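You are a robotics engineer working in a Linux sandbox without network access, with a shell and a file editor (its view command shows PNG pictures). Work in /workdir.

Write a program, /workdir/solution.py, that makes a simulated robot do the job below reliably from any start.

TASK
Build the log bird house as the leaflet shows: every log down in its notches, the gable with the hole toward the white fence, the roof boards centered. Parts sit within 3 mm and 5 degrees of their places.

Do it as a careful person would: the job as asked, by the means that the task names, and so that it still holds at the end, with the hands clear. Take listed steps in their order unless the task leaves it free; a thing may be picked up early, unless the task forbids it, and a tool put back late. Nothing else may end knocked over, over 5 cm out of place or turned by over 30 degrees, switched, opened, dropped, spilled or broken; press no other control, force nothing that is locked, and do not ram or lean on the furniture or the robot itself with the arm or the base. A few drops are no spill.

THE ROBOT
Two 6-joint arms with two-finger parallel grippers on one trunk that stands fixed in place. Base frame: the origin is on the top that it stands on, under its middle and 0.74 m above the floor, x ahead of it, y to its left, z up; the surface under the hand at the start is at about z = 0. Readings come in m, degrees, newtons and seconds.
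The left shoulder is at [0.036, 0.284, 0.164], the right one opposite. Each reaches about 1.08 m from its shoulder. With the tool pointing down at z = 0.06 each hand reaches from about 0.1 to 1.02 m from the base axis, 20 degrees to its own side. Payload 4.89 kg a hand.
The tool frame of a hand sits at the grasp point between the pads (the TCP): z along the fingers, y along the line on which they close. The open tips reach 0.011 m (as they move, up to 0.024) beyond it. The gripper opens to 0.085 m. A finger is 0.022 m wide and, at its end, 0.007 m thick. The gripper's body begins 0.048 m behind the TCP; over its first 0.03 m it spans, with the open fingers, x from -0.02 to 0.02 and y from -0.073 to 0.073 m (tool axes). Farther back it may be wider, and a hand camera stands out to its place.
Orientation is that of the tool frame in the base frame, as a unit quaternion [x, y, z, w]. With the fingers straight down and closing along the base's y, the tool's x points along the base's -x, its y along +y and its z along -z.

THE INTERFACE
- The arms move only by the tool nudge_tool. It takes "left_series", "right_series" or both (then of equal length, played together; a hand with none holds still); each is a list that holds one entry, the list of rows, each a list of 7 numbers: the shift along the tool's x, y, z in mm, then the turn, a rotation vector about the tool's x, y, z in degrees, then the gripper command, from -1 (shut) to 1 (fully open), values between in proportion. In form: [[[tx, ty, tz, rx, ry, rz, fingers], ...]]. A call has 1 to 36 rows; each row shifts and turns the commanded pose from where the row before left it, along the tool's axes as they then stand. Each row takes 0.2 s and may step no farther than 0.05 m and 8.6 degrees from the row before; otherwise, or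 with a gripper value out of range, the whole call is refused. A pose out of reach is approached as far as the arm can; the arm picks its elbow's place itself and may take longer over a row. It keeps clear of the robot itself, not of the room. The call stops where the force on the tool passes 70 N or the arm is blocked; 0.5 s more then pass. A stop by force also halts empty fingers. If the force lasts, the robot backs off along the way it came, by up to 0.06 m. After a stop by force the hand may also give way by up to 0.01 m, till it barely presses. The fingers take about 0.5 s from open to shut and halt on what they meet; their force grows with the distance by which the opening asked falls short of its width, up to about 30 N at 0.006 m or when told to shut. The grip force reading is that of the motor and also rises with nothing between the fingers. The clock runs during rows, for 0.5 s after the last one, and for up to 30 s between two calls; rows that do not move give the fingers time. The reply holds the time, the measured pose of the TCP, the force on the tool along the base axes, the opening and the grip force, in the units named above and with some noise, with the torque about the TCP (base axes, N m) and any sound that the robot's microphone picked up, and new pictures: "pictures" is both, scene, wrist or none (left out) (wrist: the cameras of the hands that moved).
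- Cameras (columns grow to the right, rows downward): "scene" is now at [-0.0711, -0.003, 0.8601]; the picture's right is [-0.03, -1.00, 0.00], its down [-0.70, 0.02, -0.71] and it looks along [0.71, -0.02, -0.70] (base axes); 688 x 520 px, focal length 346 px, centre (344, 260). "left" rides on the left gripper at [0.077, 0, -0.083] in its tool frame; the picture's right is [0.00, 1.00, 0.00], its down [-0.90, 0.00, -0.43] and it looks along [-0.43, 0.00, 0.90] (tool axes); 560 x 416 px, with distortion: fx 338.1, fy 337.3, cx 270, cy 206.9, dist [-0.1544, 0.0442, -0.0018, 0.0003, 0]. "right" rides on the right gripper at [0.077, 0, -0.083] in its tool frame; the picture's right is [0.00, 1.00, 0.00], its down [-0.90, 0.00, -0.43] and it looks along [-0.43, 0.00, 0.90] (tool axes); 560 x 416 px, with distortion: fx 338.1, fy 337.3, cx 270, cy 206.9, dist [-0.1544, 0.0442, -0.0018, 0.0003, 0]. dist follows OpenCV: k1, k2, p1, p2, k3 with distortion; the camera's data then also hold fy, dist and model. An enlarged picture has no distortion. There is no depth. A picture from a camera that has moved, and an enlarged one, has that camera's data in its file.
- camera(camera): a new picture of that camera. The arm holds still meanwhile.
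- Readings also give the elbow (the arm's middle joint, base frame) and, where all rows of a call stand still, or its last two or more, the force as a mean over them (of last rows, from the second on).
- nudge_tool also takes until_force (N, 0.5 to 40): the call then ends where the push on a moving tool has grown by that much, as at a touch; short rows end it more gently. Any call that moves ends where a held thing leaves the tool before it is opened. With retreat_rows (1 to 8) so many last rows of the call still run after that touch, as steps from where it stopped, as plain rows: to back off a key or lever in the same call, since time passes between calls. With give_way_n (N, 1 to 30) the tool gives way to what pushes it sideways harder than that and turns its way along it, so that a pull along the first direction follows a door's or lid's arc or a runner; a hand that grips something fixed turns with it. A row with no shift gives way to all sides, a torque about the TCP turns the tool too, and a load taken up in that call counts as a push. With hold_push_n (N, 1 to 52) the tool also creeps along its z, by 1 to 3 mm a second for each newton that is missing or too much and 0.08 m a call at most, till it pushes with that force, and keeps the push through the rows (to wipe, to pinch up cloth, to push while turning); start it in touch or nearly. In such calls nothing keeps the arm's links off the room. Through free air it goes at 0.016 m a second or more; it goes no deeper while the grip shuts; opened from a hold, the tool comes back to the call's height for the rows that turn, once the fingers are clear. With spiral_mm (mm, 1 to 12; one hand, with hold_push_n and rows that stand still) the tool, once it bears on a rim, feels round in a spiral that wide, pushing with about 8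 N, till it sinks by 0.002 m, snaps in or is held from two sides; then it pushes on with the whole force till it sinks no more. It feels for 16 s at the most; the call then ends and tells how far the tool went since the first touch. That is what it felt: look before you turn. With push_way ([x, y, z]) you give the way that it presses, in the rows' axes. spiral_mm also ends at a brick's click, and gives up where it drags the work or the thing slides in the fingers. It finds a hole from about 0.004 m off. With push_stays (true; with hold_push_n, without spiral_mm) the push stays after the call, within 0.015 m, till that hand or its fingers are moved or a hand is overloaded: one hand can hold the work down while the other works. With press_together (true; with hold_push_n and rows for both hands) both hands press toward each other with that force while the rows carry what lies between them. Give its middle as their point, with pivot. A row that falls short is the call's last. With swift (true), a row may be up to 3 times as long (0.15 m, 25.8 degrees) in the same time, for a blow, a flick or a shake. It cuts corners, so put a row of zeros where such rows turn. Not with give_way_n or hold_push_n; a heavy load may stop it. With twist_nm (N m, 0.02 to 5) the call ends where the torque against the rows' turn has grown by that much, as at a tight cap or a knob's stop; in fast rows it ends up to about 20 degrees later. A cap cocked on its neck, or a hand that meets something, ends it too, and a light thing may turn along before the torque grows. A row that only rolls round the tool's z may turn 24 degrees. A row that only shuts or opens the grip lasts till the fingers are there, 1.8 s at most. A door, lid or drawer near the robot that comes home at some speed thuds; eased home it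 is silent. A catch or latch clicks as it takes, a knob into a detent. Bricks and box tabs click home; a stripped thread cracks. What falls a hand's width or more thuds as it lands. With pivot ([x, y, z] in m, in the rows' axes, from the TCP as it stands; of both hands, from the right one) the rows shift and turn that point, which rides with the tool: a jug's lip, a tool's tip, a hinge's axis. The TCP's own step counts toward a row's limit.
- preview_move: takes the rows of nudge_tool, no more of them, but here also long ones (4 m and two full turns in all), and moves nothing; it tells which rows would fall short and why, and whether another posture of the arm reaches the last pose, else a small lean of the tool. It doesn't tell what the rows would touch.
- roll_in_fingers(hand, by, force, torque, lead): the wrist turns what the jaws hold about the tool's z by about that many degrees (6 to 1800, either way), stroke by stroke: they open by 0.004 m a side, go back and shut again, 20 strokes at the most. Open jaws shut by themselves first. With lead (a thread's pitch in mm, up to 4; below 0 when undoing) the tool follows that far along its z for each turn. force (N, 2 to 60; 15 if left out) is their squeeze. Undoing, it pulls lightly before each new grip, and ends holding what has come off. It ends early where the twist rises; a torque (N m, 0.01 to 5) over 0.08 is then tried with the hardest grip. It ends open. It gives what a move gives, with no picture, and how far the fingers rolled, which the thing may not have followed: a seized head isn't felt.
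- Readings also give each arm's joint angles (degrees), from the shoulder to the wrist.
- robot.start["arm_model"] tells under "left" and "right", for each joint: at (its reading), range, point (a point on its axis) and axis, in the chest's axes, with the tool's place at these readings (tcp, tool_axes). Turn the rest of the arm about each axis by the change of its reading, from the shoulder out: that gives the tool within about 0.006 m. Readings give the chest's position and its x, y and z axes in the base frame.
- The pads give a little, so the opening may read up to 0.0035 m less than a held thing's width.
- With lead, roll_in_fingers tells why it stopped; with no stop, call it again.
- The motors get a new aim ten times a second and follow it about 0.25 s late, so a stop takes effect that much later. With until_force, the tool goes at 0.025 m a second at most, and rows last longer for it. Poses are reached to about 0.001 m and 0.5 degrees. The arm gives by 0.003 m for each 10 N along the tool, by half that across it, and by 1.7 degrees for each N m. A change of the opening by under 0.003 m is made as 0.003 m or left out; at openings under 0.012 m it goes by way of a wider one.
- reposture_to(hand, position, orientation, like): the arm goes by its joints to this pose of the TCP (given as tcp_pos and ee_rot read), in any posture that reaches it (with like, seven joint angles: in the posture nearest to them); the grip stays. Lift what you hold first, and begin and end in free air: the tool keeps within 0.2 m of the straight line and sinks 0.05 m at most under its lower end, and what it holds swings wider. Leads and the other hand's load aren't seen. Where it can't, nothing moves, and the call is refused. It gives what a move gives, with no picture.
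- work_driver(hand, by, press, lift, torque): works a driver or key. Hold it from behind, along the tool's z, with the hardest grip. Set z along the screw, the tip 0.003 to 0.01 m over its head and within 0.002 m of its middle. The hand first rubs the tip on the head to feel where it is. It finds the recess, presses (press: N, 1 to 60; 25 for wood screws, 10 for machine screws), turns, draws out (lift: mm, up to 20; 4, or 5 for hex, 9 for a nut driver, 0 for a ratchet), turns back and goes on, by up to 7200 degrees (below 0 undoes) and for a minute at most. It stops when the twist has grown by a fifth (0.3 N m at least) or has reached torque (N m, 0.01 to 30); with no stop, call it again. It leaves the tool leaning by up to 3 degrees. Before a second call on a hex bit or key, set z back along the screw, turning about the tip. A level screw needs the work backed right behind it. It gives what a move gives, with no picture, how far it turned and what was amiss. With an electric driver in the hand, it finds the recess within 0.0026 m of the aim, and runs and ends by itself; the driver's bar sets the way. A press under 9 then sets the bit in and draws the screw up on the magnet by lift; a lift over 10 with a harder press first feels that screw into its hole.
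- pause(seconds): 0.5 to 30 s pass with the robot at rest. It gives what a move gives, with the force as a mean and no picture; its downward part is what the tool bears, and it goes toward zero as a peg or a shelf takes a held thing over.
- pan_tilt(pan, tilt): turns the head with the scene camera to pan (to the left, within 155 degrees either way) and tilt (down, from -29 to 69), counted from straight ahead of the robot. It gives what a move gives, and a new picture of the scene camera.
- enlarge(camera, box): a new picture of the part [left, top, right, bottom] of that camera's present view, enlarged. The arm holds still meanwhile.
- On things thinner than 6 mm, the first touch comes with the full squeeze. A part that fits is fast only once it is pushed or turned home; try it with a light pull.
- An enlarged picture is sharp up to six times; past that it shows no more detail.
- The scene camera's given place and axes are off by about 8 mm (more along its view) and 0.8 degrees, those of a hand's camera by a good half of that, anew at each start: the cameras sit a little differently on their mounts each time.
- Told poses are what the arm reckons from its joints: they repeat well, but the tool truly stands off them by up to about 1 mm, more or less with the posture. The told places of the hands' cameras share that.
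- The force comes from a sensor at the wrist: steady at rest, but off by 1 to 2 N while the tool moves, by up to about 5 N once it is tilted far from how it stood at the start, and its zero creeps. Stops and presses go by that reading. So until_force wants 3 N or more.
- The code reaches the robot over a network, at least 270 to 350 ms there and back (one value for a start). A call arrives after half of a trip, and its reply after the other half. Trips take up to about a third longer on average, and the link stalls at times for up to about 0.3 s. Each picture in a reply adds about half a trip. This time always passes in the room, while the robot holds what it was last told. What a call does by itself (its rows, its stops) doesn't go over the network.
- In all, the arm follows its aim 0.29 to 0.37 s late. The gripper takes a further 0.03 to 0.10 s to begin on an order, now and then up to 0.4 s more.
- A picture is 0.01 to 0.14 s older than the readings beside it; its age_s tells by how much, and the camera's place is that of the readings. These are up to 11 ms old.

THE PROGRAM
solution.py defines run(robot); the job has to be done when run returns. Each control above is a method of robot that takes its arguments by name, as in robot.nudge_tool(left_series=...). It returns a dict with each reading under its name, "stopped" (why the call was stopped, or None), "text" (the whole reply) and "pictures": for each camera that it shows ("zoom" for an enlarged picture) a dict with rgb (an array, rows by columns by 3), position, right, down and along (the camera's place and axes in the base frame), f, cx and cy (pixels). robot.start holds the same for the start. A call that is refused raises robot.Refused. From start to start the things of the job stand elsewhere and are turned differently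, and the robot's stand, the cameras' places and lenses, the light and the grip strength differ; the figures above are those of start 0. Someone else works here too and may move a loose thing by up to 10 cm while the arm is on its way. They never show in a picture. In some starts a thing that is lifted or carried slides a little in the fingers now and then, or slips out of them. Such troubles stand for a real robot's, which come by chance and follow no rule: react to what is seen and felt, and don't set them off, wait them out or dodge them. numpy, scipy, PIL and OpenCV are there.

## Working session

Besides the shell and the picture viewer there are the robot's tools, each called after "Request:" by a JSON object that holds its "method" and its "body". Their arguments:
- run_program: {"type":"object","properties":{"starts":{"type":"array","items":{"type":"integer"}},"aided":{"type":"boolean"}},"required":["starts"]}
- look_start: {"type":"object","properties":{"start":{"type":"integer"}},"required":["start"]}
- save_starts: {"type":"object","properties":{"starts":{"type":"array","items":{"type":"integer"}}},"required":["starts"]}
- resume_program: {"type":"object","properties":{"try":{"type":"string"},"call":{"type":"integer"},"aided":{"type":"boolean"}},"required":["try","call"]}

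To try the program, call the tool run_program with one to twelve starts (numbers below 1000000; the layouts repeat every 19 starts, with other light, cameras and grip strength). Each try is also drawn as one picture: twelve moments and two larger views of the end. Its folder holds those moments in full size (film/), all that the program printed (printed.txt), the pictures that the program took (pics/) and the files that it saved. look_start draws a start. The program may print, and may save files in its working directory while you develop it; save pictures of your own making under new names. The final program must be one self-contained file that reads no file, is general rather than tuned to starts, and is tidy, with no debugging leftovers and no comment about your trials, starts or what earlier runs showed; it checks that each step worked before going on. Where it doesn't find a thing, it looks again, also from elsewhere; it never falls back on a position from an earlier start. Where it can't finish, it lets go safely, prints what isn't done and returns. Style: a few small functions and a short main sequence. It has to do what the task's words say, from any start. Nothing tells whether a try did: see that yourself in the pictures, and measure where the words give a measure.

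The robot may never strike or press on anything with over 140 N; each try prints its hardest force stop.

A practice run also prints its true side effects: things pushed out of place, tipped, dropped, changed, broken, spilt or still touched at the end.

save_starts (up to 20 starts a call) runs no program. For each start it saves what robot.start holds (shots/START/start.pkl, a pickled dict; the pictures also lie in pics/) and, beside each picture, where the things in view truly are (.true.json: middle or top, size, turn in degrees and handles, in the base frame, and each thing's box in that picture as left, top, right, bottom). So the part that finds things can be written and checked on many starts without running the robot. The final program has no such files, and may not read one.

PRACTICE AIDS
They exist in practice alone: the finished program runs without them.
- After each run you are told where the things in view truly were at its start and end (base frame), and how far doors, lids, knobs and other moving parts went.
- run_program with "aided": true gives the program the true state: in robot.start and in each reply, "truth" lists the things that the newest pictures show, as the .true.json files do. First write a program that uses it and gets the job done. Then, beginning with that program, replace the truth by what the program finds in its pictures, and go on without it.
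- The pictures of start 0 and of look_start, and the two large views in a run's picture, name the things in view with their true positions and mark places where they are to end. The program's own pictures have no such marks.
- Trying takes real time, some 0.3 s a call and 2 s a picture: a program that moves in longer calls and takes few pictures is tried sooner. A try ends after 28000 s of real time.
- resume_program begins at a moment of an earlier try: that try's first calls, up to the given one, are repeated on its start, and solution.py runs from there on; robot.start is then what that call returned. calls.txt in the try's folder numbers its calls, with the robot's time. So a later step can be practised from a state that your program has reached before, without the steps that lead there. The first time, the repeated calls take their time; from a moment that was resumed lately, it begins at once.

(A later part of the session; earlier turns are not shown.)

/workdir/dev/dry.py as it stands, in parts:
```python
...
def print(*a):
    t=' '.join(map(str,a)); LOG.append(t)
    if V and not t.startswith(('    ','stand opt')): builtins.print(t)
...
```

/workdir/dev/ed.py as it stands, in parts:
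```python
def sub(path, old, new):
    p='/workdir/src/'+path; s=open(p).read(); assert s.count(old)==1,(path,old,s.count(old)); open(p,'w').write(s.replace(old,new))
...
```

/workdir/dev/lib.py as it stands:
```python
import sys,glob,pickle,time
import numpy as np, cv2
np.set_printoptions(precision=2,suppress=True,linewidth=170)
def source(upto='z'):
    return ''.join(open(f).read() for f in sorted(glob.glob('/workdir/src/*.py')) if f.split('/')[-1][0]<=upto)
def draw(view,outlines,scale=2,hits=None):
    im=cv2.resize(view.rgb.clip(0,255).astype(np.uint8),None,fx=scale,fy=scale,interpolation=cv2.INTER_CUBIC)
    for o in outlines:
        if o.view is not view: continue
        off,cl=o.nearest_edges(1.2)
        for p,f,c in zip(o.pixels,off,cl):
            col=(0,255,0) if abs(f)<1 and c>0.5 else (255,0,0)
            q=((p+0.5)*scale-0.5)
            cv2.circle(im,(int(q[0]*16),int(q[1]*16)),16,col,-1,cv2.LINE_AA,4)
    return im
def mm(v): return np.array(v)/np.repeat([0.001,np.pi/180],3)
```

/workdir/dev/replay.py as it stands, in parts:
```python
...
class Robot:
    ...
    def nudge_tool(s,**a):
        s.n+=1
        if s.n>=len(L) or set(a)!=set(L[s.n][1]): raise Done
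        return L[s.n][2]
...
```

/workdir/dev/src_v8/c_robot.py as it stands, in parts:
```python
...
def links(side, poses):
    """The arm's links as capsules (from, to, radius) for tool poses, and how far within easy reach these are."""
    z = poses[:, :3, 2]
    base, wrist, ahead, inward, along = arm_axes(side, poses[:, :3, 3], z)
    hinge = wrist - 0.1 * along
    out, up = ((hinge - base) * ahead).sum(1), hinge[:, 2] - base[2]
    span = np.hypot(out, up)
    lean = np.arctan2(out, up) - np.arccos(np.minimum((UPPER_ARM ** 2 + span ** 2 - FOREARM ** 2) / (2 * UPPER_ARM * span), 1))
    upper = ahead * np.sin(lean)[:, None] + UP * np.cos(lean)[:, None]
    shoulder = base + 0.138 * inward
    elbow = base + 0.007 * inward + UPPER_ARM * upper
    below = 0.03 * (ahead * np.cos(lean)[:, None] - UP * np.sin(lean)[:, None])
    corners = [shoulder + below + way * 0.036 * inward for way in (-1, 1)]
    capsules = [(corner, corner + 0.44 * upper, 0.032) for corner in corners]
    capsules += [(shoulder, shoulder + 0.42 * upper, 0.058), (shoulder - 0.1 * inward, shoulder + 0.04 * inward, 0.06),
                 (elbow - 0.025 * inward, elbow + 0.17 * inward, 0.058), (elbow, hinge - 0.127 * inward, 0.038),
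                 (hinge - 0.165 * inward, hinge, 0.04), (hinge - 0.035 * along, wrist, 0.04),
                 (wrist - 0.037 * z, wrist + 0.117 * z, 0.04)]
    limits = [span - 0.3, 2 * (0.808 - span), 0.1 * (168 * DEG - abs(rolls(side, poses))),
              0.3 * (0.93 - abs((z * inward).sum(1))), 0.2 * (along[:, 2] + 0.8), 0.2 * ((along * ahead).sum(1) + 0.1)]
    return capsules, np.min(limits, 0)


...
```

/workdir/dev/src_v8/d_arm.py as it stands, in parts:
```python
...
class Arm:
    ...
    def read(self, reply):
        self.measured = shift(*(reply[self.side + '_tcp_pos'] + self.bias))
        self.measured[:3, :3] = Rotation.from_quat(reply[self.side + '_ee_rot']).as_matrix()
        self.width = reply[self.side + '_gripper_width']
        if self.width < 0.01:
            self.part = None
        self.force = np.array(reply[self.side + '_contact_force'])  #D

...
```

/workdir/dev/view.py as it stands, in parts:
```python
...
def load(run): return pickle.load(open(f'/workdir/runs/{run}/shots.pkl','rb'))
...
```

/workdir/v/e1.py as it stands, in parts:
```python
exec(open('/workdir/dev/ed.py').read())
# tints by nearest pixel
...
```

View /workdir/v/a.png

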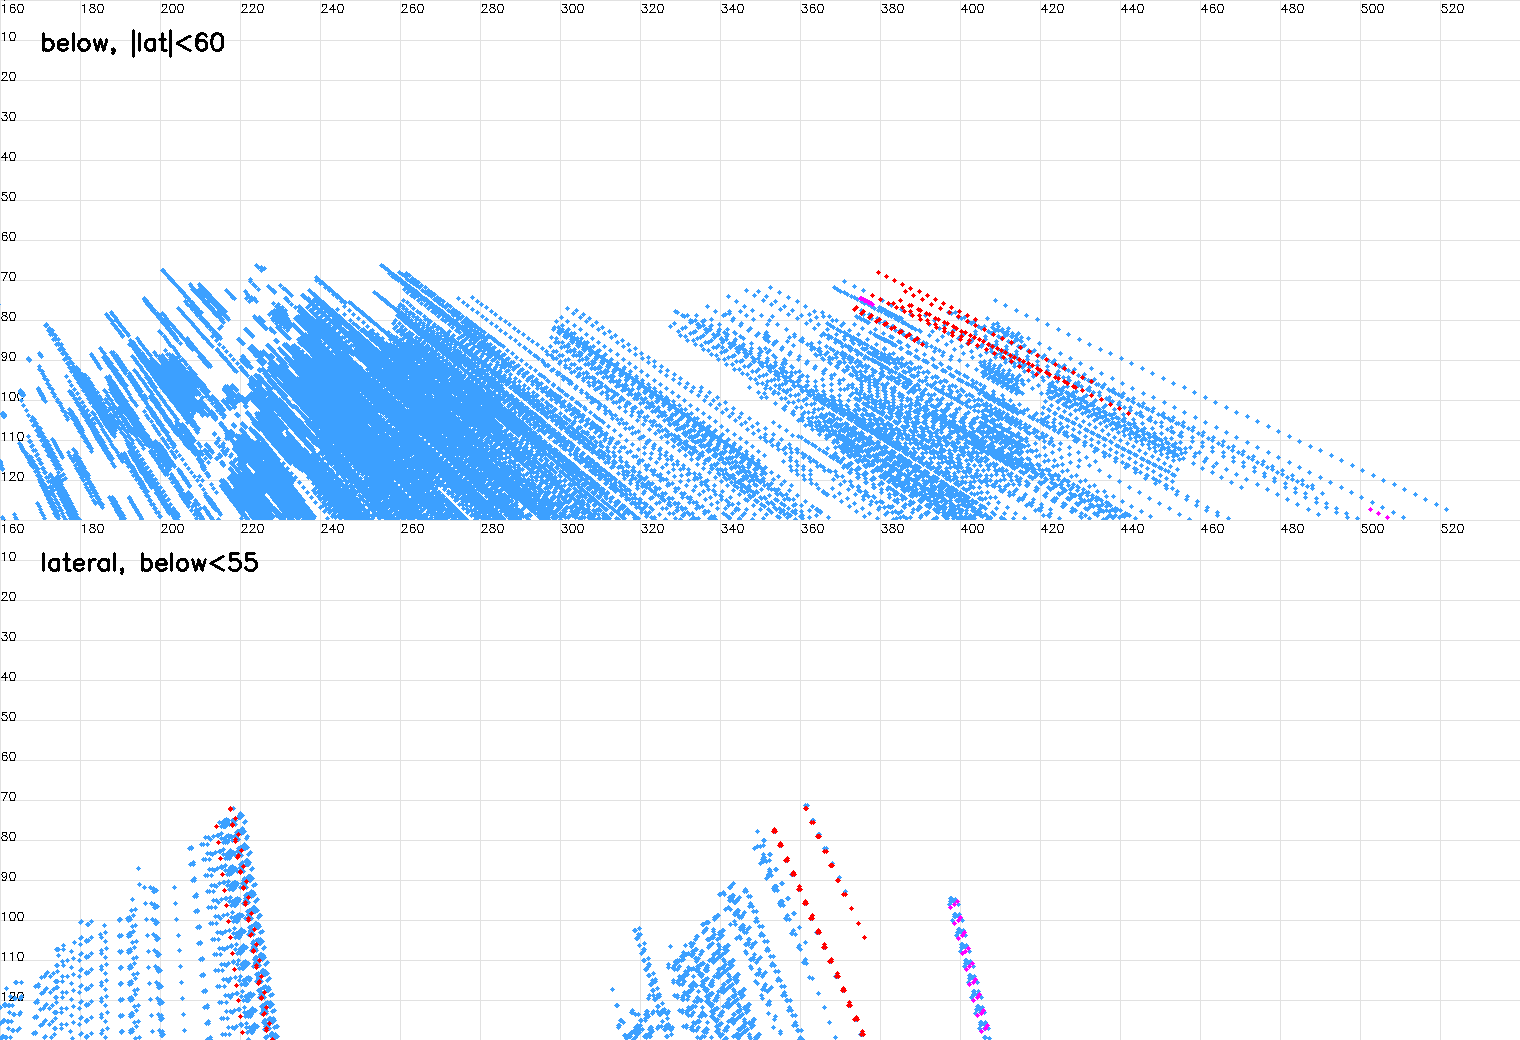

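```bash
cd /workdir; cat > /tmp/l4.py <<'EOF'
import pickle,numpy as np
np.set_printoptions(precision=0,suppress=True,linewidth=220)
rows=pickle.load(open('/tmp/leant.pkl','rb'))
out=[]
for run,k,side,force,i,(u,f),j in rows:
    u=u*1000
    m=(u[:,0]>330)&(u[:,0]<450)
    if not m.any(): continue
    d=np.linalg.norm(np.maximum(abs(u[m,1:])-(40,30),0),axis=1)-30+60
    if d.min()<81: out.append((run,k,side,force,i,d.min().round(),u[m][d.argmin()],j[[0,1,3]]))
for o in out: print(*o)
EOF
python3 /tmp/l4.py; ls runs | grep -E "^01[12]"; cat runs/011_*/printed.txt | tail -40 | cut -c1-220;  cat runs/012_*/printed.txt | tail -40 | cut -c1-220
```

```text
018_start20 230 right 0 0 79.0 [354.  66.  72.] [26. 62. 39.]
018_start20 289 right 0 0 79.0 [353.  69.  70.] [26. 62. 30.]
018_start20 291 right 0 0 78.0 [353.  69.  69.] [26. 62. 32.]
018_start20 294 right 0 0 78.0 [353.  69.  69.] [26. 62. 35.]
018_start23 125 left 0 0 79.0 [398. -48.  78.] [44. 64. 46.]
018_start23 344 right 0 0 79.0 [353.  67.  71.] [26. 62. 46.]
018_start23 376 right 0 0 79.0 [391. -28.  79.] [41. 64. 40.]
018_start33 103 right 0 1 75.0 [369.  64.  68.] [ 8. 64. 48.]
018_start33 284 right 0 0 80.0 [356.  72.  68.] [26. 63. 38.]
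018_start33 640 left 14 0 76.0 [383.   5.  76.] [36. 64. 30.]
018_start37 265 right 0 0 70.0 [356.  68.  58.] [26. 64. 30.]
018_start37 267 right 0 0 70.0 [356.  68.  58.] [26. 64. 32.]
018_start37 270 right 0 0 71.0 [355.  69.  60.] [26. 64. 35.]
018_start37 272 right 0 0 75.0 [354.  69.  65.] [26. 63. 33.]
018_start37 423 right 0 0 74.0 [354.  69.  63.] [26. 63. 29.]
018_start37 425 right 0 0 73.0 [355.  68.  62.] [26. 63. 30.]
018_start37 428 right 0 0 74.0 [355.  68.  64.] [26. 63. 33.]
018_start37 430 right 0 0 77.0 [354.  68.  67.] [26. 63. 30.]
019_start21 279 right 0 0 80.0 [355.  64.  74.] [27. 62. 35.]
019_start21 281 right 0 0 80.0 [355.  64.  75.] [27. 62. 37.]
019_start21 284 right 0 0 76.0 [356.  64.  69.] [27. 62. 37.]
019_start21 286 right 0 0 80.0 [355.  64.  75.] [27. 62. 35.]
019_start21 411 right 0 0 79.0 [355.  64.  73.] [27. 62. 33.]
019_start21 414 right 0 0 78.0 [355.  64.  72.] [27. 62. 35.]
019_start24 132 right 0 1 81.0 [367. -38.  81.] [10. 62. 45.]
019_start24 135 right 0 1 72.0 [369. -37.  72.] [10. 63. 45.]
019_start25 243 right 0 0 81.0 [349.  80.  60.] [24. 63. 35.]
019_start25 320 right 0 0 78.0 [349.  82.  53.] [24. 64. 25.]
019_start25 322 right 0 0 75.0 [350.  82.  46.] [24. 66. 24.]
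019_start25 325 right 0 0 77.0 [349.  82.  51.] [24. 65. 28.]
019_start25 327 right 0 0 77.0 [349.  82.  52.] [24. 65. 25.]
019_start26 132 right 0 0 75.0 [355.  64.  68.] [26. 63. 32.]
019_start26 134 right 0 0 74.0 [355.  64.  67.] [26. 63. 33.]
019_start26 137 right 0 0 71.0 [355.  65.  63.] [26. 63. 34.]
019_start26 139 right 0 0 75.0 [355.  65.  67.] [26. 63. 32.]
019_start26 428 right 0 0 80.0 [379.   8.  80.] [35. 63. 46.]
019_start28 173 right 5 0 77.0 [374.  30.  77.] [32. 63. 48.]
019_start28 333 right 0 0 79.0 [366.  47.  78.] [30. 62. 32.]
019_start28 336 right 0 0 80.0 [362.  54.  79.] [28. 62. 42.]
019_start32 283 right 0 0 75.0 [351.  80.  50.] [24. 65. 24.]
019_start32 285 right 0 0 75.0 [351.  80.  50.] [24. 65. 26.]
019_start32 288 right 0 0 75.0 [351.  80.  50.] [24. 65. 28.]
019_start32 290 right 0 0 76.0 [351.  80.  52.] [24. 65. 24.]
019_start32 403 right 0 0 81.0 [386.  -4.  81.] [37. 63. 44.]
019_start35 182 right 0 0 81.0 [358.  71.  70.] [26. 62. 36.]
019_start35 386 right 0 0 75.0 [359.  73.  62.] [26. 64. 26.]
019_start35 388 right 0 0 74.0 [360.  72.  60.] [26. 64. 27.]
019_start35 391 right 0 0 75.0 [359.  73.  61.] [26. 64. 30.]
019_start35 393 right 0 0 76.0 [359.  73.  63.] [26. 64. 27.]
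019_start35 464 left 0 0 78.0 [344. -55.  75.] [36. 61. 42.]
019_start35 497 right 0 0 76.0 [359.  73.  61.] [26. 64. 22.]
019_start35 499 right 0 0 77.0 [359.  72.  64.] [26. 63. 25.]
019_start35 502 right 0 0 75.0 [359.  73.  61.] [26. 64. 26.]
019_start35 504 right 0 0 76.0 [359.  73.  62.] [26. 64. 23.]
019_start36 125 right 0 1 77.0 [380.  12.  77.] [10. 63. 45.]
020_start38 250 right 17 0 68.0 [354.  77.  39.] [25. 67. 23.]
020_start38 252 right 14 0 69.0 [353.  78.  38.] [25. 67. 25.]
020_start38 255 right 5 0 68.0 [354.  78.  34.] [25. 68. 26.]
020_start38 257 right 0 0 68.0 [354.  78.  34.] [25. 68. 22.]
020_start38 324 right 0 0 68.0 [354.  78.  37.] [25. 67. 19.]
020_start38 326 right 0 0 68.0 [354.  78.  36.] [25. 67. 21.]
020_start38 329 right 0 0 69.0 [353.  78.  39.] [25. 67. 24.]
020_start38 331 right 0 0 69.0 [353.  78.  38.] [25. 67. 20.]
020_start39 451 right 0 0 79.0 [352.  61.  74.] [26. 62. 32.]
020_start39 456 right 0 0 80.0 [352.  61.  76.] [26. 61. 37.]
020_start40 325 right 0 0 80.0 [355.  64.  74.] [27. 62. 35.]
020_start40 327 right 0 0 79.0 [355.  64.  73.] [27. 62. 36.]
020_start40 330 right 0 0 76.0 [356.  64.  69.] [27. 62. 37.]
020_start40 332 right 0 0 80.0 [355.  64.  74.] [27. 62. 35.]
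020_start42 131 left 0 0 79.0 [399. -47.  78.] [44. 64. 45.]
020_start42 489 right 0 0 79.0 [357.  70.  68.] [26. 63. 44.]
020_start43 453 right 0 0 81.0 [353.  70.  71.] [26. 62. 34.]
020_start43 456 right 0 0 80.0 [353.  69.  71.] [26. 62. 36.]
020_start44 289 right 0 0 80.0 [351.  84.  54.] [24. 64. 25.]
020_start44 291 right 0 0 80.0 [351.  85.  52.] [24. 65. 26.]
020_start44 294 right 0 0 79.0 [351.  85.  49.] [24. 65. 28.]
020_start44 296 right 0 0 79.0 [351.  85.  50.] [24. 65. 24.]
020_start44 390 right 0 0 79.0 [351.  84.  50.] [24. 65. 20.]
020_start44 392 right 0 0 79.0 [351.  84.  51.] [24. 65. 23.]
020_start44 395 right 0 0 80.0 [351.  84.  52.] [24. 65. 25.]
020_start44 397 right 0 0 79.0 [351.  84.  50.] [24. 65. 21.]
020_start45 197 right 0 0 73.0 [360.  71.  60.] [26. 64. 26.]
020_start45 199 right 21 0 68.0 [361.  72.  51.] [26. 66. 24.]
020_start45 202 right 11 0 68.0 [361.  72.  51.] [26. 66. 27.]
020_start45 204 right 6 0 68.0 [361.  72.  51.] [26. 66. 22.]
020_start45 261 right 0 0 71.0 [361.  71.  57.] [26. 65. 21.]
020_start45 263 right 9 0 67.0 [362.  72.  48.] [26. 66. 20.]
020_start45 266 right 0 0 69.0 [361.  71.  53.] [26. 65. 24.]
020_start45 268 right 0 0 67.0 [362.  71.  50.] [26. 66. 19.]
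020_start47 171 right 6 0 77.0 [374.  27.  77.] [32. 63. 49.]
020_start47 454 left 0 0 76.0 [355. -55.  73.] [38. 62. 40.]
020_start47 456 left 0 0 77.0 [352. -56.  74.] [38. 61. 42.]
020_start47 459 left 0 0 77.0 [349. -56.  74.] [37. 61. 45.]
020_start49 362 right 0 0 77.0 [359.  67.  69.] [27. 63. 41.]
020_start65 422 right 0 0 81.0 [346.  77.  64.] [24. 62. 26.]
020_start65 759 right 0 0 75.0 [374. -57.  72.] [41. 63. 48.]
021_start190 177 left 6 0 76.0 [388. -16.  76.] [39. 64. 42.]
021_start191 326 right 0 0 81.0 [351.  63.  75.] [26. 61. 36.]
021_start192 262 right 0 0 80.0 [345.  53.  78.] [28. 60. 46.]
021_start192 323 right 0 0 81.0 [342.  57.  78.] [27. 60. 36.]
021_start192 481 left 20 0 74.0 [378.  19.  74.] [34. 63. 32.]
021_start192 483 left 0 0 79.0 [376.  21.  79.] [34. 63. 35.]
021_start192 486 left 0 0 78.0 [375.  23.  78.] [33. 63. 37.]
021_start192 488 left 43 0 68.0 [380.  17.  68.] [34. 64. 30.]
021_start193 356 right 0 0 76.0 [355.  65.  69.] [27. 62. 27.]
021_start193 358 right 0 0 77.0 [355.  65.  70.] [27. 62. 30.]
021_start193 361 right 0 0 76.0 [355.  65.  68.] [27. 63. 32.]
021_start193 363 right 0 0 77.0 [355.  65.  70.] [27. 62. 28.]
021_start194 150 left 0 0 78.0 [397. -46.  78.] [44. 64. 46.]
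021_start194 367 right 0 0 77.0 [356.  65.  70.] [26. 62. 45.]
021_start198 349 right 0 0 79.0 [347.  78.  60.] [24. 63. 26.]
021_start201 463 left 0 0 79.0 [409. -59.  75.] [46. 65. 36.]
021_start202 340 right 0 0 75.0 [349.  78.  54.] [24. 64. 43.]
021_start202 415 left 11 0 75.0 [385.  -6.  75.] [38. 64. 29.]
021_start202 422 left 24 0 73.0 [386.  -8.  73.] [38. 64. 28.]
021_start205 295 right 0 0 80.0 [356.  65.  74.] [26. 62. 34.]
021_start205 300 right 0 0 80.0 [356.  65.  73.] [26. 62. 38.]
021_start205 492 left 0 0 81.0 [331. -54.  79.] [34. 59. 44.]
021_start207 94 right 0 1 79.0 [374.  23.  79.] [ 8. 62. 48.]
021_start207 97 right 16 1 75.0 [375.  23.  75.] [ 8. 63. 48.]
021_start207 428 left 0 0 80.0 [337. -59.  77.] [36. 60. 37.]
021_start208 258 right 0 0 74.0 [357.  67.  64.] [26. 63. 32.]
021_start208 260 right 0 0 74.0 [357.  68.  63.] [26. 63. 34.]
021_start208 263 right 0 0 74.0 [357.  68.  63.] [26. 63. 36.]
021_start208 265 right 0 0 79.0 [356.  68.  70.] [26. 62. 34.]
021_start208 382 right 0 0 78.0 [355.  69.  68.] [26. 63. 30.]
021_start208 384 right 0 0 75.0 [356.  69.  65.] [26. 63. 31.]
021_start208 387 right 0 0 77.0 [356.  69.  67.] [26. 63. 34.]
021_start208 389 right 0 0 80.0 [355.  69.  70.] [26. 62. 31.]
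011_start0
012_start0
  [call 15 t=27.8] the left forearm leant on something, up to 6 N
HIT 0 15
  [call 16 t=29.9] the left forearm leant on something, up to 5 N
  [call 28 t=47.0] the left forearm leant on something, up to 21 N
HIT 1 28
  [call 29 t=49.0] the left forearm leant on something, up to 21 N
  [call 38 t=67.6] the left forearm leant on something, up to 4 N
HIT 2 38
  [call 39 t=69.4] the left forearm leant on something, up to 6 N
stand options [np.float64(0.022), np.float64(0.022), np.float64(0.022), np.float64(0.022)]
stands [(array([142.3,  -2.4,  -0.3]), np.float64(0.78)), (array([ 568. ,   57.9, -171.6]), np.float64(0.84))]
  [call 27 t=69.7] the left upper arm leant on something, up to 6 N
HIT 0 27
  [call 28 t=71.5] the left upper arm leant on something, up to 6 N
4 the left arm finds no free way
5 the left arm finds no free way
6 the left arm finds no free way
  [call 99 t=187.2] the left upper arm leant on something, up to 7 N
HIT 7 99
  [call 100 t=188.6] the left upper arm leant on something, up to 7 N
```

```bash
cd /workdir; cat > /tmp/l5.py <<'EOF'
import pickle,numpy as np,itertools
np.set_printoptions(precision=0,suppress=True,linewidth=220)
rows=pickle.load(open('/tmp/leant.pkl','rb'))
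ev={}
for run,k,side,force,i,(u,f),j in rows:
    ev.setdefault((run,k),[force,[]])[1].append(u*1000)
touched={}
for (run,k),(force,_) in ev.items():
    if force: touched.setdefault(run,[]).append(k)
E=[]
for (run,k),(force,us) in ev.items():
    u=np.concatenate(us); u=u[np.linalg.norm(u-(400,20,0),axis=1)<150]
    after=any(0<k-t<120 for t in touched.get(run,[]))
    if len(u) and (force or not after): E.append((run,k,force,u))
F=np.array([e[2] for e in E]); print(len(E),(F>0).sum())
res=[]
for ca,cl,la,ll in itertools.product(range(370,431,5),range(-10,50,4),(0,15,30),(0,10,20,30)):
    d=np.array([np.linalg.norm(np.maximum(abs(e[3]-(ca,cl,0))-(la,ll,0),0),axis=1).min() for e in E])
    R=d[F>0].max(); res.append(((d[F==0]<R).sum(),(d[F==0]<R+7).sum(),ca,cl,la,ll,R.round(),np.sort(d[F>0])))
for r in sorted(res,key=lambda r:r[1])[:8]: print(*r)
print()
for r in sorted(res,key=lambda r:r[0])[:8]: print(*r)
EOF
python3 /tmp/l5.py; cat dev/dry.py dev/dryall.sh
```

```text
1250 19
9 50 405 18 0 10 83.0 [73. 77. 78. 79. 79. 79. 79. 79. 80. 80. 80. 80. 81. 81. 81. 82. 82. 83. 83.]
13 51 410 18 0 10 85.0 [75. 78. 79. 80. 80. 80. 81. 82. 82. 82. 83. 83. 83. 83. 83. 85. 85. 85. 85.]
9 51 420 18 15 10 83.0 [73. 77. 78. 79. 79. 79. 79. 79. 80. 80. 80. 80. 81. 81. 81. 82. 82. 83. 83.]
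13 51 425 18 15 10 85.0 [75. 78. 79. 80. 80. 80. 81. 82. 82. 82. 83. 83. 83. 83. 83. 85. 85. 85. 85.]
9 52 405 6 0 20 83.0 [73. 75. 78. 78. 79. 79. 79. 80. 80. 80. 81. 82. 82. 83. 83. 83. 83. 83. 83.]
9 52 420 6 15 20 83.0 [73. 75. 78. 78. 79. 79. 79. 80. 80. 80. 81. 82. 82. 83. 83. 83. 83. 83. 83.]
13 54 410 26 0 0 87.0 [75. 81. 81. 81. 82. 82. 82. 83. 83. 84. 84. 84. 84. 84. 85. 85. 86. 86. 87.]
13 54 425 26 15 0 87.0 [75. 81. 81. 81. 82. 82. 82. 83. 83. 84. 84. 84. 84. 84. 85. 85. 86. 86. 87.]

4 59 400 18 0 10 82.0 [71. 76. 76. 76. 77. 77. 78. 78. 78. 78. 78. 78. 78. 79. 81. 81. 81. 82. 82.]
5 59 415 18 15 10 82.0 [71. 76. 76. 76. 77. 77. 78. 78. 78. 78. 78. 78. 78. 79. 81. 81. 81. 82. 82.]
5 59 430 18 30 10 82.0 [71. 76. 76. 76. 77. 77. 78. 78. 78. 78. 78. 78. 78. 79. 81. 81. 81. 82. 82.]
7 79 395 10 0 20 80.0 [70. 72. 72. 73. 74. 74. 74. 74. 74. 76. 76. 77. 77. 77. 77. 79. 80. 80. 80.]
7 76 400 10 0 20 82.0 [71. 74. 74. 75. 76. 77. 77. 77. 77. 77. 77. 77. 78. 78. 79. 79. 80. 81. 82.]
7 80 410 10 15 20 80.0 [70. 72. 72. 73. 74. 74. 74. 74. 74. 76. 76. 77. 77. 77. 77. 79. 80. 80. 80.]
7 80 425 10 30 20 80.0 [70. 72. 72. 73. 74. 74. 74. 74. 74. 76. 76. 77. 77. 77. 77. 79. 80. 80. 80.]
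8 77 415 10 15 20 82.0 [71. 74. 74. 75. 76. 77. 77. 77. 77. 77. 77. 77. 78. 78. 79. 79. 80. 81. 82.]
# kinematic dry run of the planner: python3 dev/dry.py [-v] layouts...
import sys; sys.path.insert(0,'/workdir/dev')
from lib import *
import json, types, builtins
exec(source('j'))
exec('def xyyaw'+open('/workdir/dev/hook.py').read().split('def xyyaw')[1].split('_notes')[0])
def truth(n): return json.load(open(f'/workdir/shots/{n%19}/pics/000_scene.true.json'))['things']
def floor_of(n):
    fl=truth(n)[0]; return shift(*fl['centre'][:2])@turn('z',fl['yaw']-90)@shift(-0.0175)
CB={0:.031,1:.04,2:.03,3:.03,4:-.02,5:.027,6:.03,7:.045,8:.097,9:-.017,10:-.09,11:-.08}
LF={0:(563,58,-171.5),1:(554,-58,176),2:(572,69,174),3:(554,-60,180),4:(554,-45,174),5:(566,-62,176),6:(539,68,177),7:(541,113,180),8:(557,42,-175),9:(563,-14,-177),10:(563,-120,-178),11:(555,-40,-177)}
BOARDS=pickle.load(open('/workdir/dev/boards.pkl','rb'))
V='-v' in sys.argv; LOG=[]
def print(*a):
    t=' '.join(map(str,a)); LOG.append(t)
    if V and not t.startswith(('    ','stand opt')): builtins.print(t)
note=dump=lambda *a:None
ROBOT=types.SimpleNamespace(_n=0); ROWS=[0]
def play(self,poses,**o):
    if len(poses): self.pose=self.measured=poses[-1]
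    ROWS[0]+=len(poses)+5; self.force=0
    if self.asked>0: self.width=self.asked
    elif not self.part and not getattr(self,'got',0): self.width=0
Arm.play=play
def grip(self,opening):
    self.asked=opening; self.got=opening==0; self.width=opening or 0.003
Arm.grip=grip
Arm.look=lambda self: None
class Fit:
    def __init__(s,views,bodies,guess,*a): s.pose=guess; s.match=1; s.support=10; s.outlines=[1]
stands_out=lambda *a: True
def close_on(arm,grasp,tool):
    arm.follow(tool); arm.asked=0; arm.width=grasp.width*MM; arm.got=1
see_hold=lambda arm,fresh=False: None
see_house=lambda *a: None
Bench.sits=lambda *a: True
Bench.find_house=lambda self: [v for v in self.views_around(apply(self.floor, UP * 0.05))]
Arm.look=lambda self: types.SimpleNamespace(screens=[])
def find_stands(self):
    for arm in self.arms: self.travel(arm,arm.rest)
Bench.find_stands=find_stands
_set_down=set_down
def set_down(bench,arm):
    part=arm.part; keep=[]
    global choose_spot
    cs=choose_spot
    def wrap(*a): keep.append(cs(*a)); return keep[0]
    choose_spot=wrap
    try: r=_set_down(bench,arm)
    finally: choose_spot=cs
    part.pose=keep[0]; part.penalty=0; part.tried=[]; bench.loose.append(part); return r
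_drag=drag
def drag(bench,part,*pull):
    _drag(bench,part,*pull); part.pose=pull[3]@part.pose; part.penalty=0; part.tried=[]
Bench.take_stock=lambda self,spots: None
def make(n):
    st=pickle.load(open(f'/workdir/shots/{n}/start.pkl','rb'))
    b=Bench(types.SimpleNamespace(start=st)); b.floor=floor_of(n)
    lf=LF.get(n,(555,0,180)); b.stands=[shift(.066,CB.get(n,0.03)),shift(lf[0]*MM,lf[1]*MM)@turn('z',lf[2])]; b.homes=list(b.stands)
    b.rail=moved(shift(0,-0.62),RAIL)
    for t in truth(n)[1:]:
        k=SHORT_LOG if 'short' in t['name'] else LONG_LOG if 'long' in t['name'] else GABLE_END
        p=Part(k,shift(*t['centre'][:2])@turn('z',t['yaw'])@k.rests[0],1); b.loose.append(p)
        if k is GABLE_END: p.hole='entrance' in t['name']
    for x,y,yaw in BOARDS[n]:
        g=[shift((x+dx)*MM,(y+dy)*MM)@turn('z',yaw+da)@ROOF_BOARD.rests[0] for dx in (0,-10,10,-20,20) for dy in (0,-6,6,-12,12) for da in (0,-3,3)][:1 if x>1000 else None]
        c=shape_clearance(BOARD,np.array(g),boxes_of(b.bodies()))
        b.loose.append(Part(ROOF_BOARD,g[np.argmax(c.clip(None,0.018))],1))
    for a in b.arms: a.pose=a.measured=a.rest
    return b
if __name__=='__main__':
  for n in [int(a) for a in sys.argv[1:] if a!='-v']:
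    b=make(n); LOG.clear(); ROWS[0]=0; t0=time.time(); end='ok'
    try:
        persist(b,fill,recover)
        empty_hands(b); put_stands_back(b); b.clear_hands()
    except Trouble as e: end='FAIL '+str(e)
    costs=[float(l.split()[1]) for l in LOG if l.startswith('  cost')]
    builtins.print(n,end,'built',len(b.built),'carries',sum(l.startswith('stand opt') for l in LOG),'setdowns',sum('set down' in l for l in LOG),'handovers',sum('hand over' in l for l in LOG),
      'drags',sum(l.startswith('  drag') for l in LOG),'leans',sum(l.startswith('  take') and not l.endswith('lean 0') for l in LOG),'rows %ds'%(ROWS[0]*.2),'cpu %ds'%(time.time()-t0),'near',sorted({l.split()[1][0]+l.split()[-1] for l in LOG if l.startswith('  near')}),'costs',np.round(costs).astype(int),set(l for l in LOG if l.startswith('Looking')),flush=True)
#!/bin/bash
export OMP_NUM_THREADS=1
python3 dev/dry.py 0 2 4 6 8 10 12 14 16 18 > v/dry_a.txt 2>&1 &
python3 dev/dry.py 1 3 5 7 9 11 13 15 17 > v/dry_b.txt 2>&1
wait; sort -n v/dry_a.txt v/dry_b.txt
```

```bash
cd /workdir; cat v/dry_a.txt v/dry_b.txt | sort -n | cut -c1-210
python3 - <<'EOF'
exec(open('/workdir/dev/ed.py').read())
print(open('/workdir/dev/ed.py').read())
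sub('c_robot',"""    capsules = [(corner, corner + 0.44 * upper, 0.032) for corner in corners]
""","""    bulge = shoulder + 0.405 * upper
    capsules = [(corner, corner + 0.44 * upper, 0.032) for corner in corners]
    capsules += [(bulge + 0.008 * inward, bulge + 0.028 * inward, 0.085)]
""")
EOF
grep -n bulge src/c_robot.py; time bash dev/dryall.sh | cut -c1-260
```

```text
0 ok built 19 carries 10 setdowns 0 handovers 0 drags 0 leans 0 rows 697s cpu 19s near ['l16.9'] costs [2 4 4 6 0 0 0 0 0 1 0 0 0 5 5 2 7 0 6] set()
1 ok built 19 carries 4 setdowns 0 handovers 0 drags 0 leans 0 rows 555s cpu 17s near ['l11.5', 'l20.2'] costs [ 3  7  0  2  0  2  0  1  0  2  0  1  0  3  1  2 12  4  8] set()
2 ok built 19 carries 8 setdowns 0 handovers 0 drags 0 leans 0 rows 644s cpu 17s near ['l13.8', 'l23.8'] costs [ 3  5  0  6  0  2  0  3  0  2  0  3  0  2  1  2 10  0  6] set()
3 ok built 19 carries 6 setdowns 1 handovers 0 drags 1 leans 0 rows 638s cpu 14s near ['r7.5', 'rinf'] costs [0 0 0 2 0 0 1 5 0 1 0 1 0 2 0 0 4 2 8] set()
4 ok built 19 carries 8 setdowns 1 handovers 0 drags 0 leans 1 rows 648s cpu 15s near ['l12.6', 'rinf'] costs [0 2 5 0 0 0 0 0 0 7 0 0 0 1 0 0 5 0 3] set()
5 ok built 19 carries 8 setdowns 0 handovers 0 drags 0 leans 0 rows 667s cpu 14s near ['l6.4'] costs [2 5 0 8 0 1 0 0 0 1 0 0 0 3 0 4 8 0 6] set()
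6 ok built 19 carries 6 setdowns 0 handovers 0 drags 0 leans 0 rows 590s cpu 25s near ['l10.8'] costs [ 1  4  5  0  0  0  0  0  0  0  0  0  0  1  5  0 10  0  4] set()
7 ok built 19 carries 8 setdowns 0 handovers 0 drags 0 leans 0 rows 642s cpu 18s near [] costs [0 3 5 2 0 5 0 0 0 0 0 0 0 2 0 2 5 5 1] set()
8 ok built 19 carries 8 setdowns 0 handovers 0 drags 0 leans 1 rows 678s cpu 15s near ['l11.8'] costs [ 0  5 12  3  0  1  0  5  0  2  0  1  0  2  0  6  1  0  2] set()
9 ok built 19 carries 8 setdowns 0 handovers 0 drags 0 leans 0 rows 639s cpu 15s near ['l7.7'] costs [ 5  6  0  2  0  1  0  0  0  2  0  0  1  0  0  1 13  5  7] set()
10 ok built 19 carries 6 setdowns 0 handovers 0 drags 0 leans 0 rows 595s cpu 16s near [] costs [1 5 0 0 0 0 0 0 0 0 0 0 0 0 2 1 6 0 2] set()
11 ok built 19 carries 6 setdowns 1 handovers 0 drags 1 leans 1 rows 644s cpu 16s near ['rinf'] costs [ 0  0  0  0  0  0  0  0  0  1  0  5  0  1  8 14 12  0 14  0] set()
12 ok built 19 carries 8 setdowns 0 handovers 0 drags 0 leans 0 rows 649s cpu 20s near ['l6.7'] costs [ 0  4 14  0  0  0  5  0  0  0  0  0  0  2  0  1  6  1  1] set()
13 ok built 19 carries 6 setdowns 0 handovers 0 drags 0 leans 0 rows 596s cpu 18s near ['l6.1'] costs [1 4 1 5 0 0 0 0 0 0 0 0 1 4 0 2 1 4 7] set()
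14 ok built 19 carries 14 setdowns 0 handovers 0 drags 1 leans 1 rows 807s cpu 23s near ['l12.0', 'l6.2', 'l9.5', 'linf'] costs [ 0  0  0  5  0  0 18  0  0  1  0  0  0  5 10  5  6  0  6] set()
15 ok built 19 carries 12 setdowns 0 handovers 0 drags 0 leans 0 rows 736s cpu 16s near ['l10.9', 'l8.4'] costs [5 2 0 8 0 1 0 1 0 1 0 2 0 8 6 4 7 5 3] set()
16 ok built 19 carries 8 setdowns 0 handovers 0 drags 0 leans 0 rows 640s cpu 16s near [] costs [0 5 5 0 0 0 0 0 0 0 0 0 0 5 0 0 1 0 2] set()
17 ok built 19 carries 12 setdowns 0 handovers 0 drags 0 leans 0 rows 715s cpu 19s near ['l6.9', 'l7.7'] costs [3 5 5 6 0 1 0 0 0 1 0 0 0 5 5 0 7 5 1] set()
18 ok built 19 carries 16 setdowns 3 handovers 0 drags 0 leans 0 rows 880s cpu 22s near ['l11.9', 'l12.8'] costs [ 5  2  0  5  0 14  3  6  4  0 14  8  6  4  0  8  7  2 15  0  5  4] set()
def sub(path, old, new):
    p='/workdir/src/'+path; s=open(p).read(); assert s.count(old)==1,(path,old,s.count(old)); open(p,'w').write(s.replace(old,new))
def between(path,a,b,new):
    p='/workdir/src/'+path; s=open(p).read(); i=s.index(a); j=s.index(b,i) if b else len(s); open(p,'w').write(s[:i]+new+s[j:])

0 ok built 19 carries 10 setdowns 0 handovers 0 drags 0 leans 0 rows 697s cpu 21s near ['l16.9'] costs [2 4 4 6 0 0 0 0 0 1 0 0 0 5 5 2 7 0 6] set()
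1 ok built 19 carries 4 setdowns 0 handovers 0 drags 0 leans 0 rows 555s cpu 21s near ['l11.5', 'l20.2'] costs [ 3  7  0  2  0  2  0  1  0  2  0  1  0  3  1  2 12  4  8] set()
2 ok built 19 carries 8 setdowns 0 handovers 0 drags 0 leans 0 rows 644s cpu 20s near ['l13.8', 'l23.8'] costs [ 3  5  0  6  0  2  0  3  0  2  0  3  0  2  1  2 10  0  6] set()
3 ok built 19 carries 8 setdowns 1 handovers 0 drags 1 leans 0 rows 681s cpu 17s near ['r7.9', 'rinf'] costs [0 0 0 2 0 0 1 5 0 1 0 1 0 2 0 0 7 5 1] set()
4 ok built 19 carries 8 setdowns 1 handovers 0 drags 0 leans 1 rows 648s cpu 19s near ['l12.6', 'rinf'] costs [0 2 5 0 0 0 0 0 0 7 0 0 0 1 0 0 5 0 3] set()
5 ok built 19 carries 8 setdowns 0 handovers 0 drags 0 leans 0 rows 667s cpu 17s near ['l6.4'] costs [2 5 0 8 0 1 0 0 0 1 0 0 0 3 0 4 8 0 6] set()
6 ok built 19 carries 6 setdowns 0 handovers 0 drags 0 leans 0 rows 590s cpu 28s near ['l10.8'] costs [ 1  4  5  0  0  0  0  0  0  0  0  0  0  1  5  0 10  0  4] set()
7 ok built 19 carries 8 setdowns 0 handovers 0 drags 0 leans 0 rows 642s cpu 21s near [] costs [0 3 5 2 0 5 0 0 0 0 0 0 0 2 0 2 5 5 1] set()
8 ok built 19 carries 8 setdowns 0 handovers 0 drags 0 leans 1 rows 678s cpu 20s near ['l11.8'] costs [ 0  5 12  3  0  1  0  5  0  2  0  1  0  2  0  6  1  0  2] set()
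9 ok built 19 carries 8 setdowns 0 handovers 0 drags 0 leans 0 rows 639s cpu 17s near ['l7.7'] costs [ 5  6  0  2  0  1  0  0  0  2  0  0  1  0  0  1 13  5  7] set()
10 ok built 19 carries 6 setdowns 0 handovers 0 drags 0 leans 0 rows 595s cpu 21s near [] costs [1 5 0 0 0 0 0 0 0 0 0 0 0 0 2 1 6 0 2] set()
11 ok built 19 carries 6 setdowns 1 handovers 0 drags 1 leans 1 rows 644s cpu 19s near ['rinf'] costs [ 0  0  0  0  0  0  0  0  0  1  0  5  0  1  8 14 12  0 14  0] set()
12 ok built 19 carries 8 setdowns 0 handovers 0 drags 0 leans 0 rows 649s cpu 24s near ['l6.7'] costs [ 0  4 14  0  0  0  5  0  0  0  0  0  0  2  0  1  6  1  1] set()
13 ok built 19 carries 6 setdowns 0 handovers 0 drags 0 leans 0 rows 596s cpu 21s near ['l6.1'] costs [1 4 1 5 0 0 0 0 0 0 0 0 1 4 0 2 1 4 7] set()
14 ok built 19 carries 14 setdowns 0 handovers 0 drags 1 leans 1 rows 807s cpu 27s near ['l12.0', 'l6.2', 'l9.5', 'linf'] costs [ 0  0  0  5  0  0 18  0  0  1  0  0  0  5 10  5  6  0  6] set()
15 ok built 19 carries 12 setdowns 0 handovers 0 drags 0 leans 0 rows 736s cpu 19s near ['l10.9', 'l8.4'] costs [5 2 0 8 0 1 0 1 0 1 0 2 0 8 6 4 7 5 3] set()
16 ok built 19 carries 8 setdowns 0 handovers 0 drags 0 leans 0 rows 640s cpu 17s near [] costs [0 5 5 0 0 0 0 0 0 0 0 0 0 5 0 0 1 0 2] set()
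17 ok built 19 carries 12 setdowns 0 handovers 0 drags 0 leans 0 rows 715s cpu 21s near ['l6.9', 'l7.7'] costs [3 5 5 6 0 1 0 0 0 1 0 0 0 5 5 0 7 5 1] set()
18 ok built 19 carries 16 setdowns 3 handovers 0 drags 0 leans 0 rows 882s cpu 21s near ['l11.9', 'l12.8'] costs [ 5  2  0  5  0 14  3  6  4  0 14  8  6  4  0  8  7  2 15  0  5  4] set()Traceback (most recent call last):
  File "<stdin>", line 3, in <module>
  File "<string>", line 2, in sub
FileNotFoundError: [Errno 2] No such file or directory: '/workdir/src/c_robot'

real	3m43.988s
user	6m38.011s
sys	0m0.484s
```

```bash
cd /workdir; python3 - <<'EOF'
exec(open('/workdir/dev/ed.py').read())
sub('c_robot.py',"""    capsules = [(corner, corner + 0.44 * upper, 0.032) for corner in corners]
""","""    bulge = shoulder + 0.405 * upper
    capsules = [(corner, corner + 0.44 * upper, 0.032) for corner in corners]
    capsules += [(bulge + 0.008 * inward, bulge + 0.028 * inward, 0.085)]
""")
EOF
grep -n bulge src/c_robot.py; time bash dev/dryall.sh | cut -c1-260
```

```text
77:    bulge = shoulder + 0.405 * upper
79:    capsules += [(bulge + 0.008 * inward, bulge + 0.028 * inward, 0.085)]
0 ok built 19 carries 10 setdowns 0 handovers 0 drags 0 leans 0 rows 708s cpu 23s near ['l16.9'] costs [2 5 4 6 0 0 0 0 0 1 0 0 0 5 5 2 7 0 6] set()
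1 ok built 19 carries 4 setdowns 0 handovers 0 drags 0 leans 0 rows 556s cpu 21s near ['l11.5', 'l20.2'] costs [ 3  7  0  2  0  2  0  1  0  2  0  2  0  3  1  2 12  4  8] set()
2 ok built 19 carries 8 setdowns 0 handovers 0 drags 0 leans 0 rows 641s cpu 20s near ['l13.8', 'l23.8'] costs [ 5  5  0  6  0  2  0  4  0  2  0  3  0  2  1  2 11  0  6] set()
3 ok built 19 carries 8 setdowns 1 handovers 0 drags 1 leans 0 rows 681s cpu 18s near ['r7.9', 'rinf'] costs [0 0 0 2 0 0 1 5 0 1 0 1 0 2 0 0 7 5 1] set()
4 ok built 19 carries 8 setdowns 1 handovers 0 drags 0 leans 1 rows 647s cpu 18s near ['l12.6', 'rinf'] costs [0 3 5 0 0 0 0 0 0 7 0 0 0 2 0 0 5 0 6] set()
5 ok built 19 carries 8 setdowns 0 handovers 0 drags 0 leans 0 rows 666s cpu 16s near ['l6.4'] costs [2 5 0 8 0 1 0 0 0 1 0 0 0 4 0 4 8 0 6] set()
6 ok built 19 carries 6 setdowns 0 handovers 0 drags 0 leans 0 rows 589s cpu 28s near ['l10.8'] costs [ 1  4  5  0  0  0  0  0  0  0  0  0  0  2  5  0 11  0  6] set()
7 ok built 19 carries 8 setdowns 0 handovers 0 drags 0 leans 0 rows 634s cpu 19s near [] costs [0 3 5 6 0 0 0 0 0 0 0 0 0 3 0 2 5 5 1] set()
8 ok built 19 carries 8 setdowns 0 handovers 0 drags 0 leans 1 rows 685s cpu 22s near ['l11.8'] costs [ 0  5 12  0  0  1  6  0  0  2  0  0  0  2  0  6  1  0  2] set()
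9 ok built 19 carries 6 setdowns 1 handovers 0 drags 0 leans 0 rows 620s cpu 17s near ['l7.7'] costs [ 5  1  0  3  0  1  0  0  0  2  0  0  1  0  0  1 15  0  5  7] set()
10 ok built 19 carries 6 setdowns 0 handovers 0 drags 0 leans 0 rows 595s cpu 21s near [] costs [1 5 0 0 0 0 0 0 0 0 0 0 0 0 2 1 6 0 3] set()
11 ok built 19 carries 6 setdowns 1 handovers 0 drags 1 leans 1 rows 644s cpu 19s near ['rinf'] costs [ 0  0  0  0  0  0  0  0  0  1  0  5  0  1  8 14 13  0 14  0] set()
12 ok built 19 carries 8 setdowns 0 handovers 0 drags 0 leans 0 rows 660s cpu 24s near ['l6.7'] costs [ 0  4 14  0  0  0  5  0  0  0  0  0  0  4  0  1  7  6  1] set()
13 ok built 19 carries 6 setdowns 0 handovers 0 drags 0 leans 0 rows 593s cpu 22s near ['l6.1'] costs [1 5 0 0 0 0 0 0 0 0 0 0 3 4 0 2 7 0 2] set()
14 ok built 19 carries 14 setdowns 0 handovers 0 drags 1 leans 1 rows 807s cpu 26s near ['l12.0', 'l6.2', 'l9.5', 'linf'] costs [ 0  0  0  5  0  0 18  0  0  1  0  1  0  5 10  5  7  0  6] set()
15 ok built 19 carries 12 setdowns 0 handovers 0 drags 0 leans 0 rows 734s cpu 19s near ['l10.9', 'l8.4'] costs [5 2 0 9 0 1 0 1 0 1 0 3 0 8 6 4 7 5 3] set()
16 ok built 19 carries 8 setdowns 0 handovers 0 drags 0 leans 0 rows 644s cpu 18s near [] costs [0 5 5 0 0 0 0 0 0 0 0 0 0 5 0 0 2 0 2] set()
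17 ok built 19 carries 10 setdowns 0 handovers 0 drags 0 leans 0 rows 676s cpu 20s near ['l6.9', 'l7.7'] costs [3 5 1 1 0 1 0 0 0 1 0 1 0 5 5 0 7 5 2] set()
18 ok built 19 carries 16 setdowns 4 handovers 0 drags 0 leans 0 rows 898s cpu 25s near ['l11.9', 'l12.8'] costs [ 5 14  2  0  5  1 14  3  6  6  0 14  8  6  7  0  8  7  2 15  0  5  7] set()
real	3m51.351s
user	6m44.337s
sys	0m0.760s
```

```bash
cd /workdir; cp -r src dev/src_v9; cat > solution.py <<'EOF'
def run(robot):
    def show(tag, r):
        t = r.get('truth')
        things = t['things'] if isinstance(t, dict) and 'things' in t else t
        print(tag, type(t), len(things) if things else things)
        print('   ', str([x['name'] if isinstance(x, dict) else x for x in things or []])[:900])
        print('   ', str([x for x in things or [] if isinstance(x, dict) and 'board' in x['name']])[:900])
    show('start', robot.start)
    r = robot.nudge_tool(left_series=[[[-30, 15, 0, 0, 0, 0, 1]] * 9], pictures='wrist')
    show('wrist', r)
    r = robot.enlarge(camera='left', box=[180, 130, 380, 280])
    show('zoom', r)
EOF
python3 -c "
import pickle;print(pickle.load(open('dev/boards.pkl','rb'))[0])"
```

```text
[array([869., 242.,   2.]), array([884., 308.,  -6.]), array([866., 383.,   6.]), array([884., 536.,  -6.])]
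```

Request:
{"method": "run_program", "body": {"starts": [0], "aided": true}}

```text
start 0: the program ran to its end; ended at 3 s after 2 calls; force stops 0; side effects: none; picture: runs/022_start0/film.png
truly, at the start (base frame, m): bird house floor middle [0.824, 0.031, 0.022], turned 93.0 degrees; short log middle [0.71, -0.106, 0.011], turned 174.0 degrees; short log middle [0.721, -0.192, 0.011], turned -159.0 degrees; short log middle [0.738, -0.331, 0.011], turned 7.0 degrees; short log middle [0.719, -0.272, 0.011], turned 171.0 degrees; short log middle [0.685, -0.479, 0.011], turned 5.0 degrees; short log middle [0.687, -0.407, 0.011], turned 159.0 degrees; long log middle [0.907, -0.117, 0.011], turned 178.0 degrees; long log middle [0.926, -0.173, 0.011], turned 173.0 degrees; long log middle [0.919, -0.219, 0.011], turned -180.0 degrees; long log middle [0.918, -0.266, 0.011], turned -179.0 degrees; long log middle [0.921, -0.469, 0.011], turned -152.0 degrees; long log middle [0.929, -0.344, 0.011], turned 25.0 degrees; long log middle [0.835, 0.163, 0.011], turned -176.0 degrees; entrance gable middle [0.73, 0.285, 0.03], turned 102.0 degrees; plain gable middle [0.654, 0.206, 0.03], turned 79.0 degrees
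truly, at the end (base frame, m): bird house floor middle [0.824, 0.031, 0.022], turned 93.0 degrees; short log middle [0.71, -0.106, 0.011], turned 174.0 degrees; short log middle [0.721, -0.192, 0.011], turned -159.0 degrees; short log middle [0.738, -0.331, 0.011], turned 7.0 degrees; short log middle [0.719, -0.272, 0.011], turned 171.0 degrees; short log middle [0.685, -0.479, 0.011], turned 5.0 degrees; short log middle [0.687, -0.407, 0.011], turned 159.0 degrees; long log middle [0.907, -0.117, 0.011], turned 178.0 degrees; long log middle [0.926, -0.173, 0.011], turned 173.0 degrees; long log middle [0.919, -0.219, 0.011], turned -180.0 degrees; long log middle [0.918, -0.266, 0.011], turned -179.0 degrees; long log middle [0.921, -0.469, 0.011], turned -152.0 degrees; long log middle [0.929, -0.344, 0.011], turned 25.0 degrees; long log middle [0.835, 0.163, 0.011], turned -176.0 degrees; entrance gable middle [0.73, 0.285, 0.03], turned 102.0 degrees; plain gable middle [0.654, 0.206, 0.03], turned 79.0 degrees
start <class 'list'> 16
    ['bird house floor', 'short log', 'short log', 'short log', 'short log', 'short log', 'short log', 'long log', 'long log', 'long log', 'long log', 'long log', 'long log', 'long log', 'entrance gable', 'plain gable']
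    []
wrist <class 'list'> 16
    ['bird house floor', 'short log', 'short log', 'short log', 'short log', 'short log', 'short log', 'long log', 'long log', 'long log', 'long log', 'long log', 'long log', 'long log', 'entrance gable', 'plain gable']
    []
zoom <class 'list'> 16
    ['bird house floor', 'short log', 'short log', 'short log', 'short log', 'short log', 'short log', 'long log', 'long log', 'long log', 'long log', 'long log', 'long log', 'long log', 'entrance gable', 'plain gable']
    []
```

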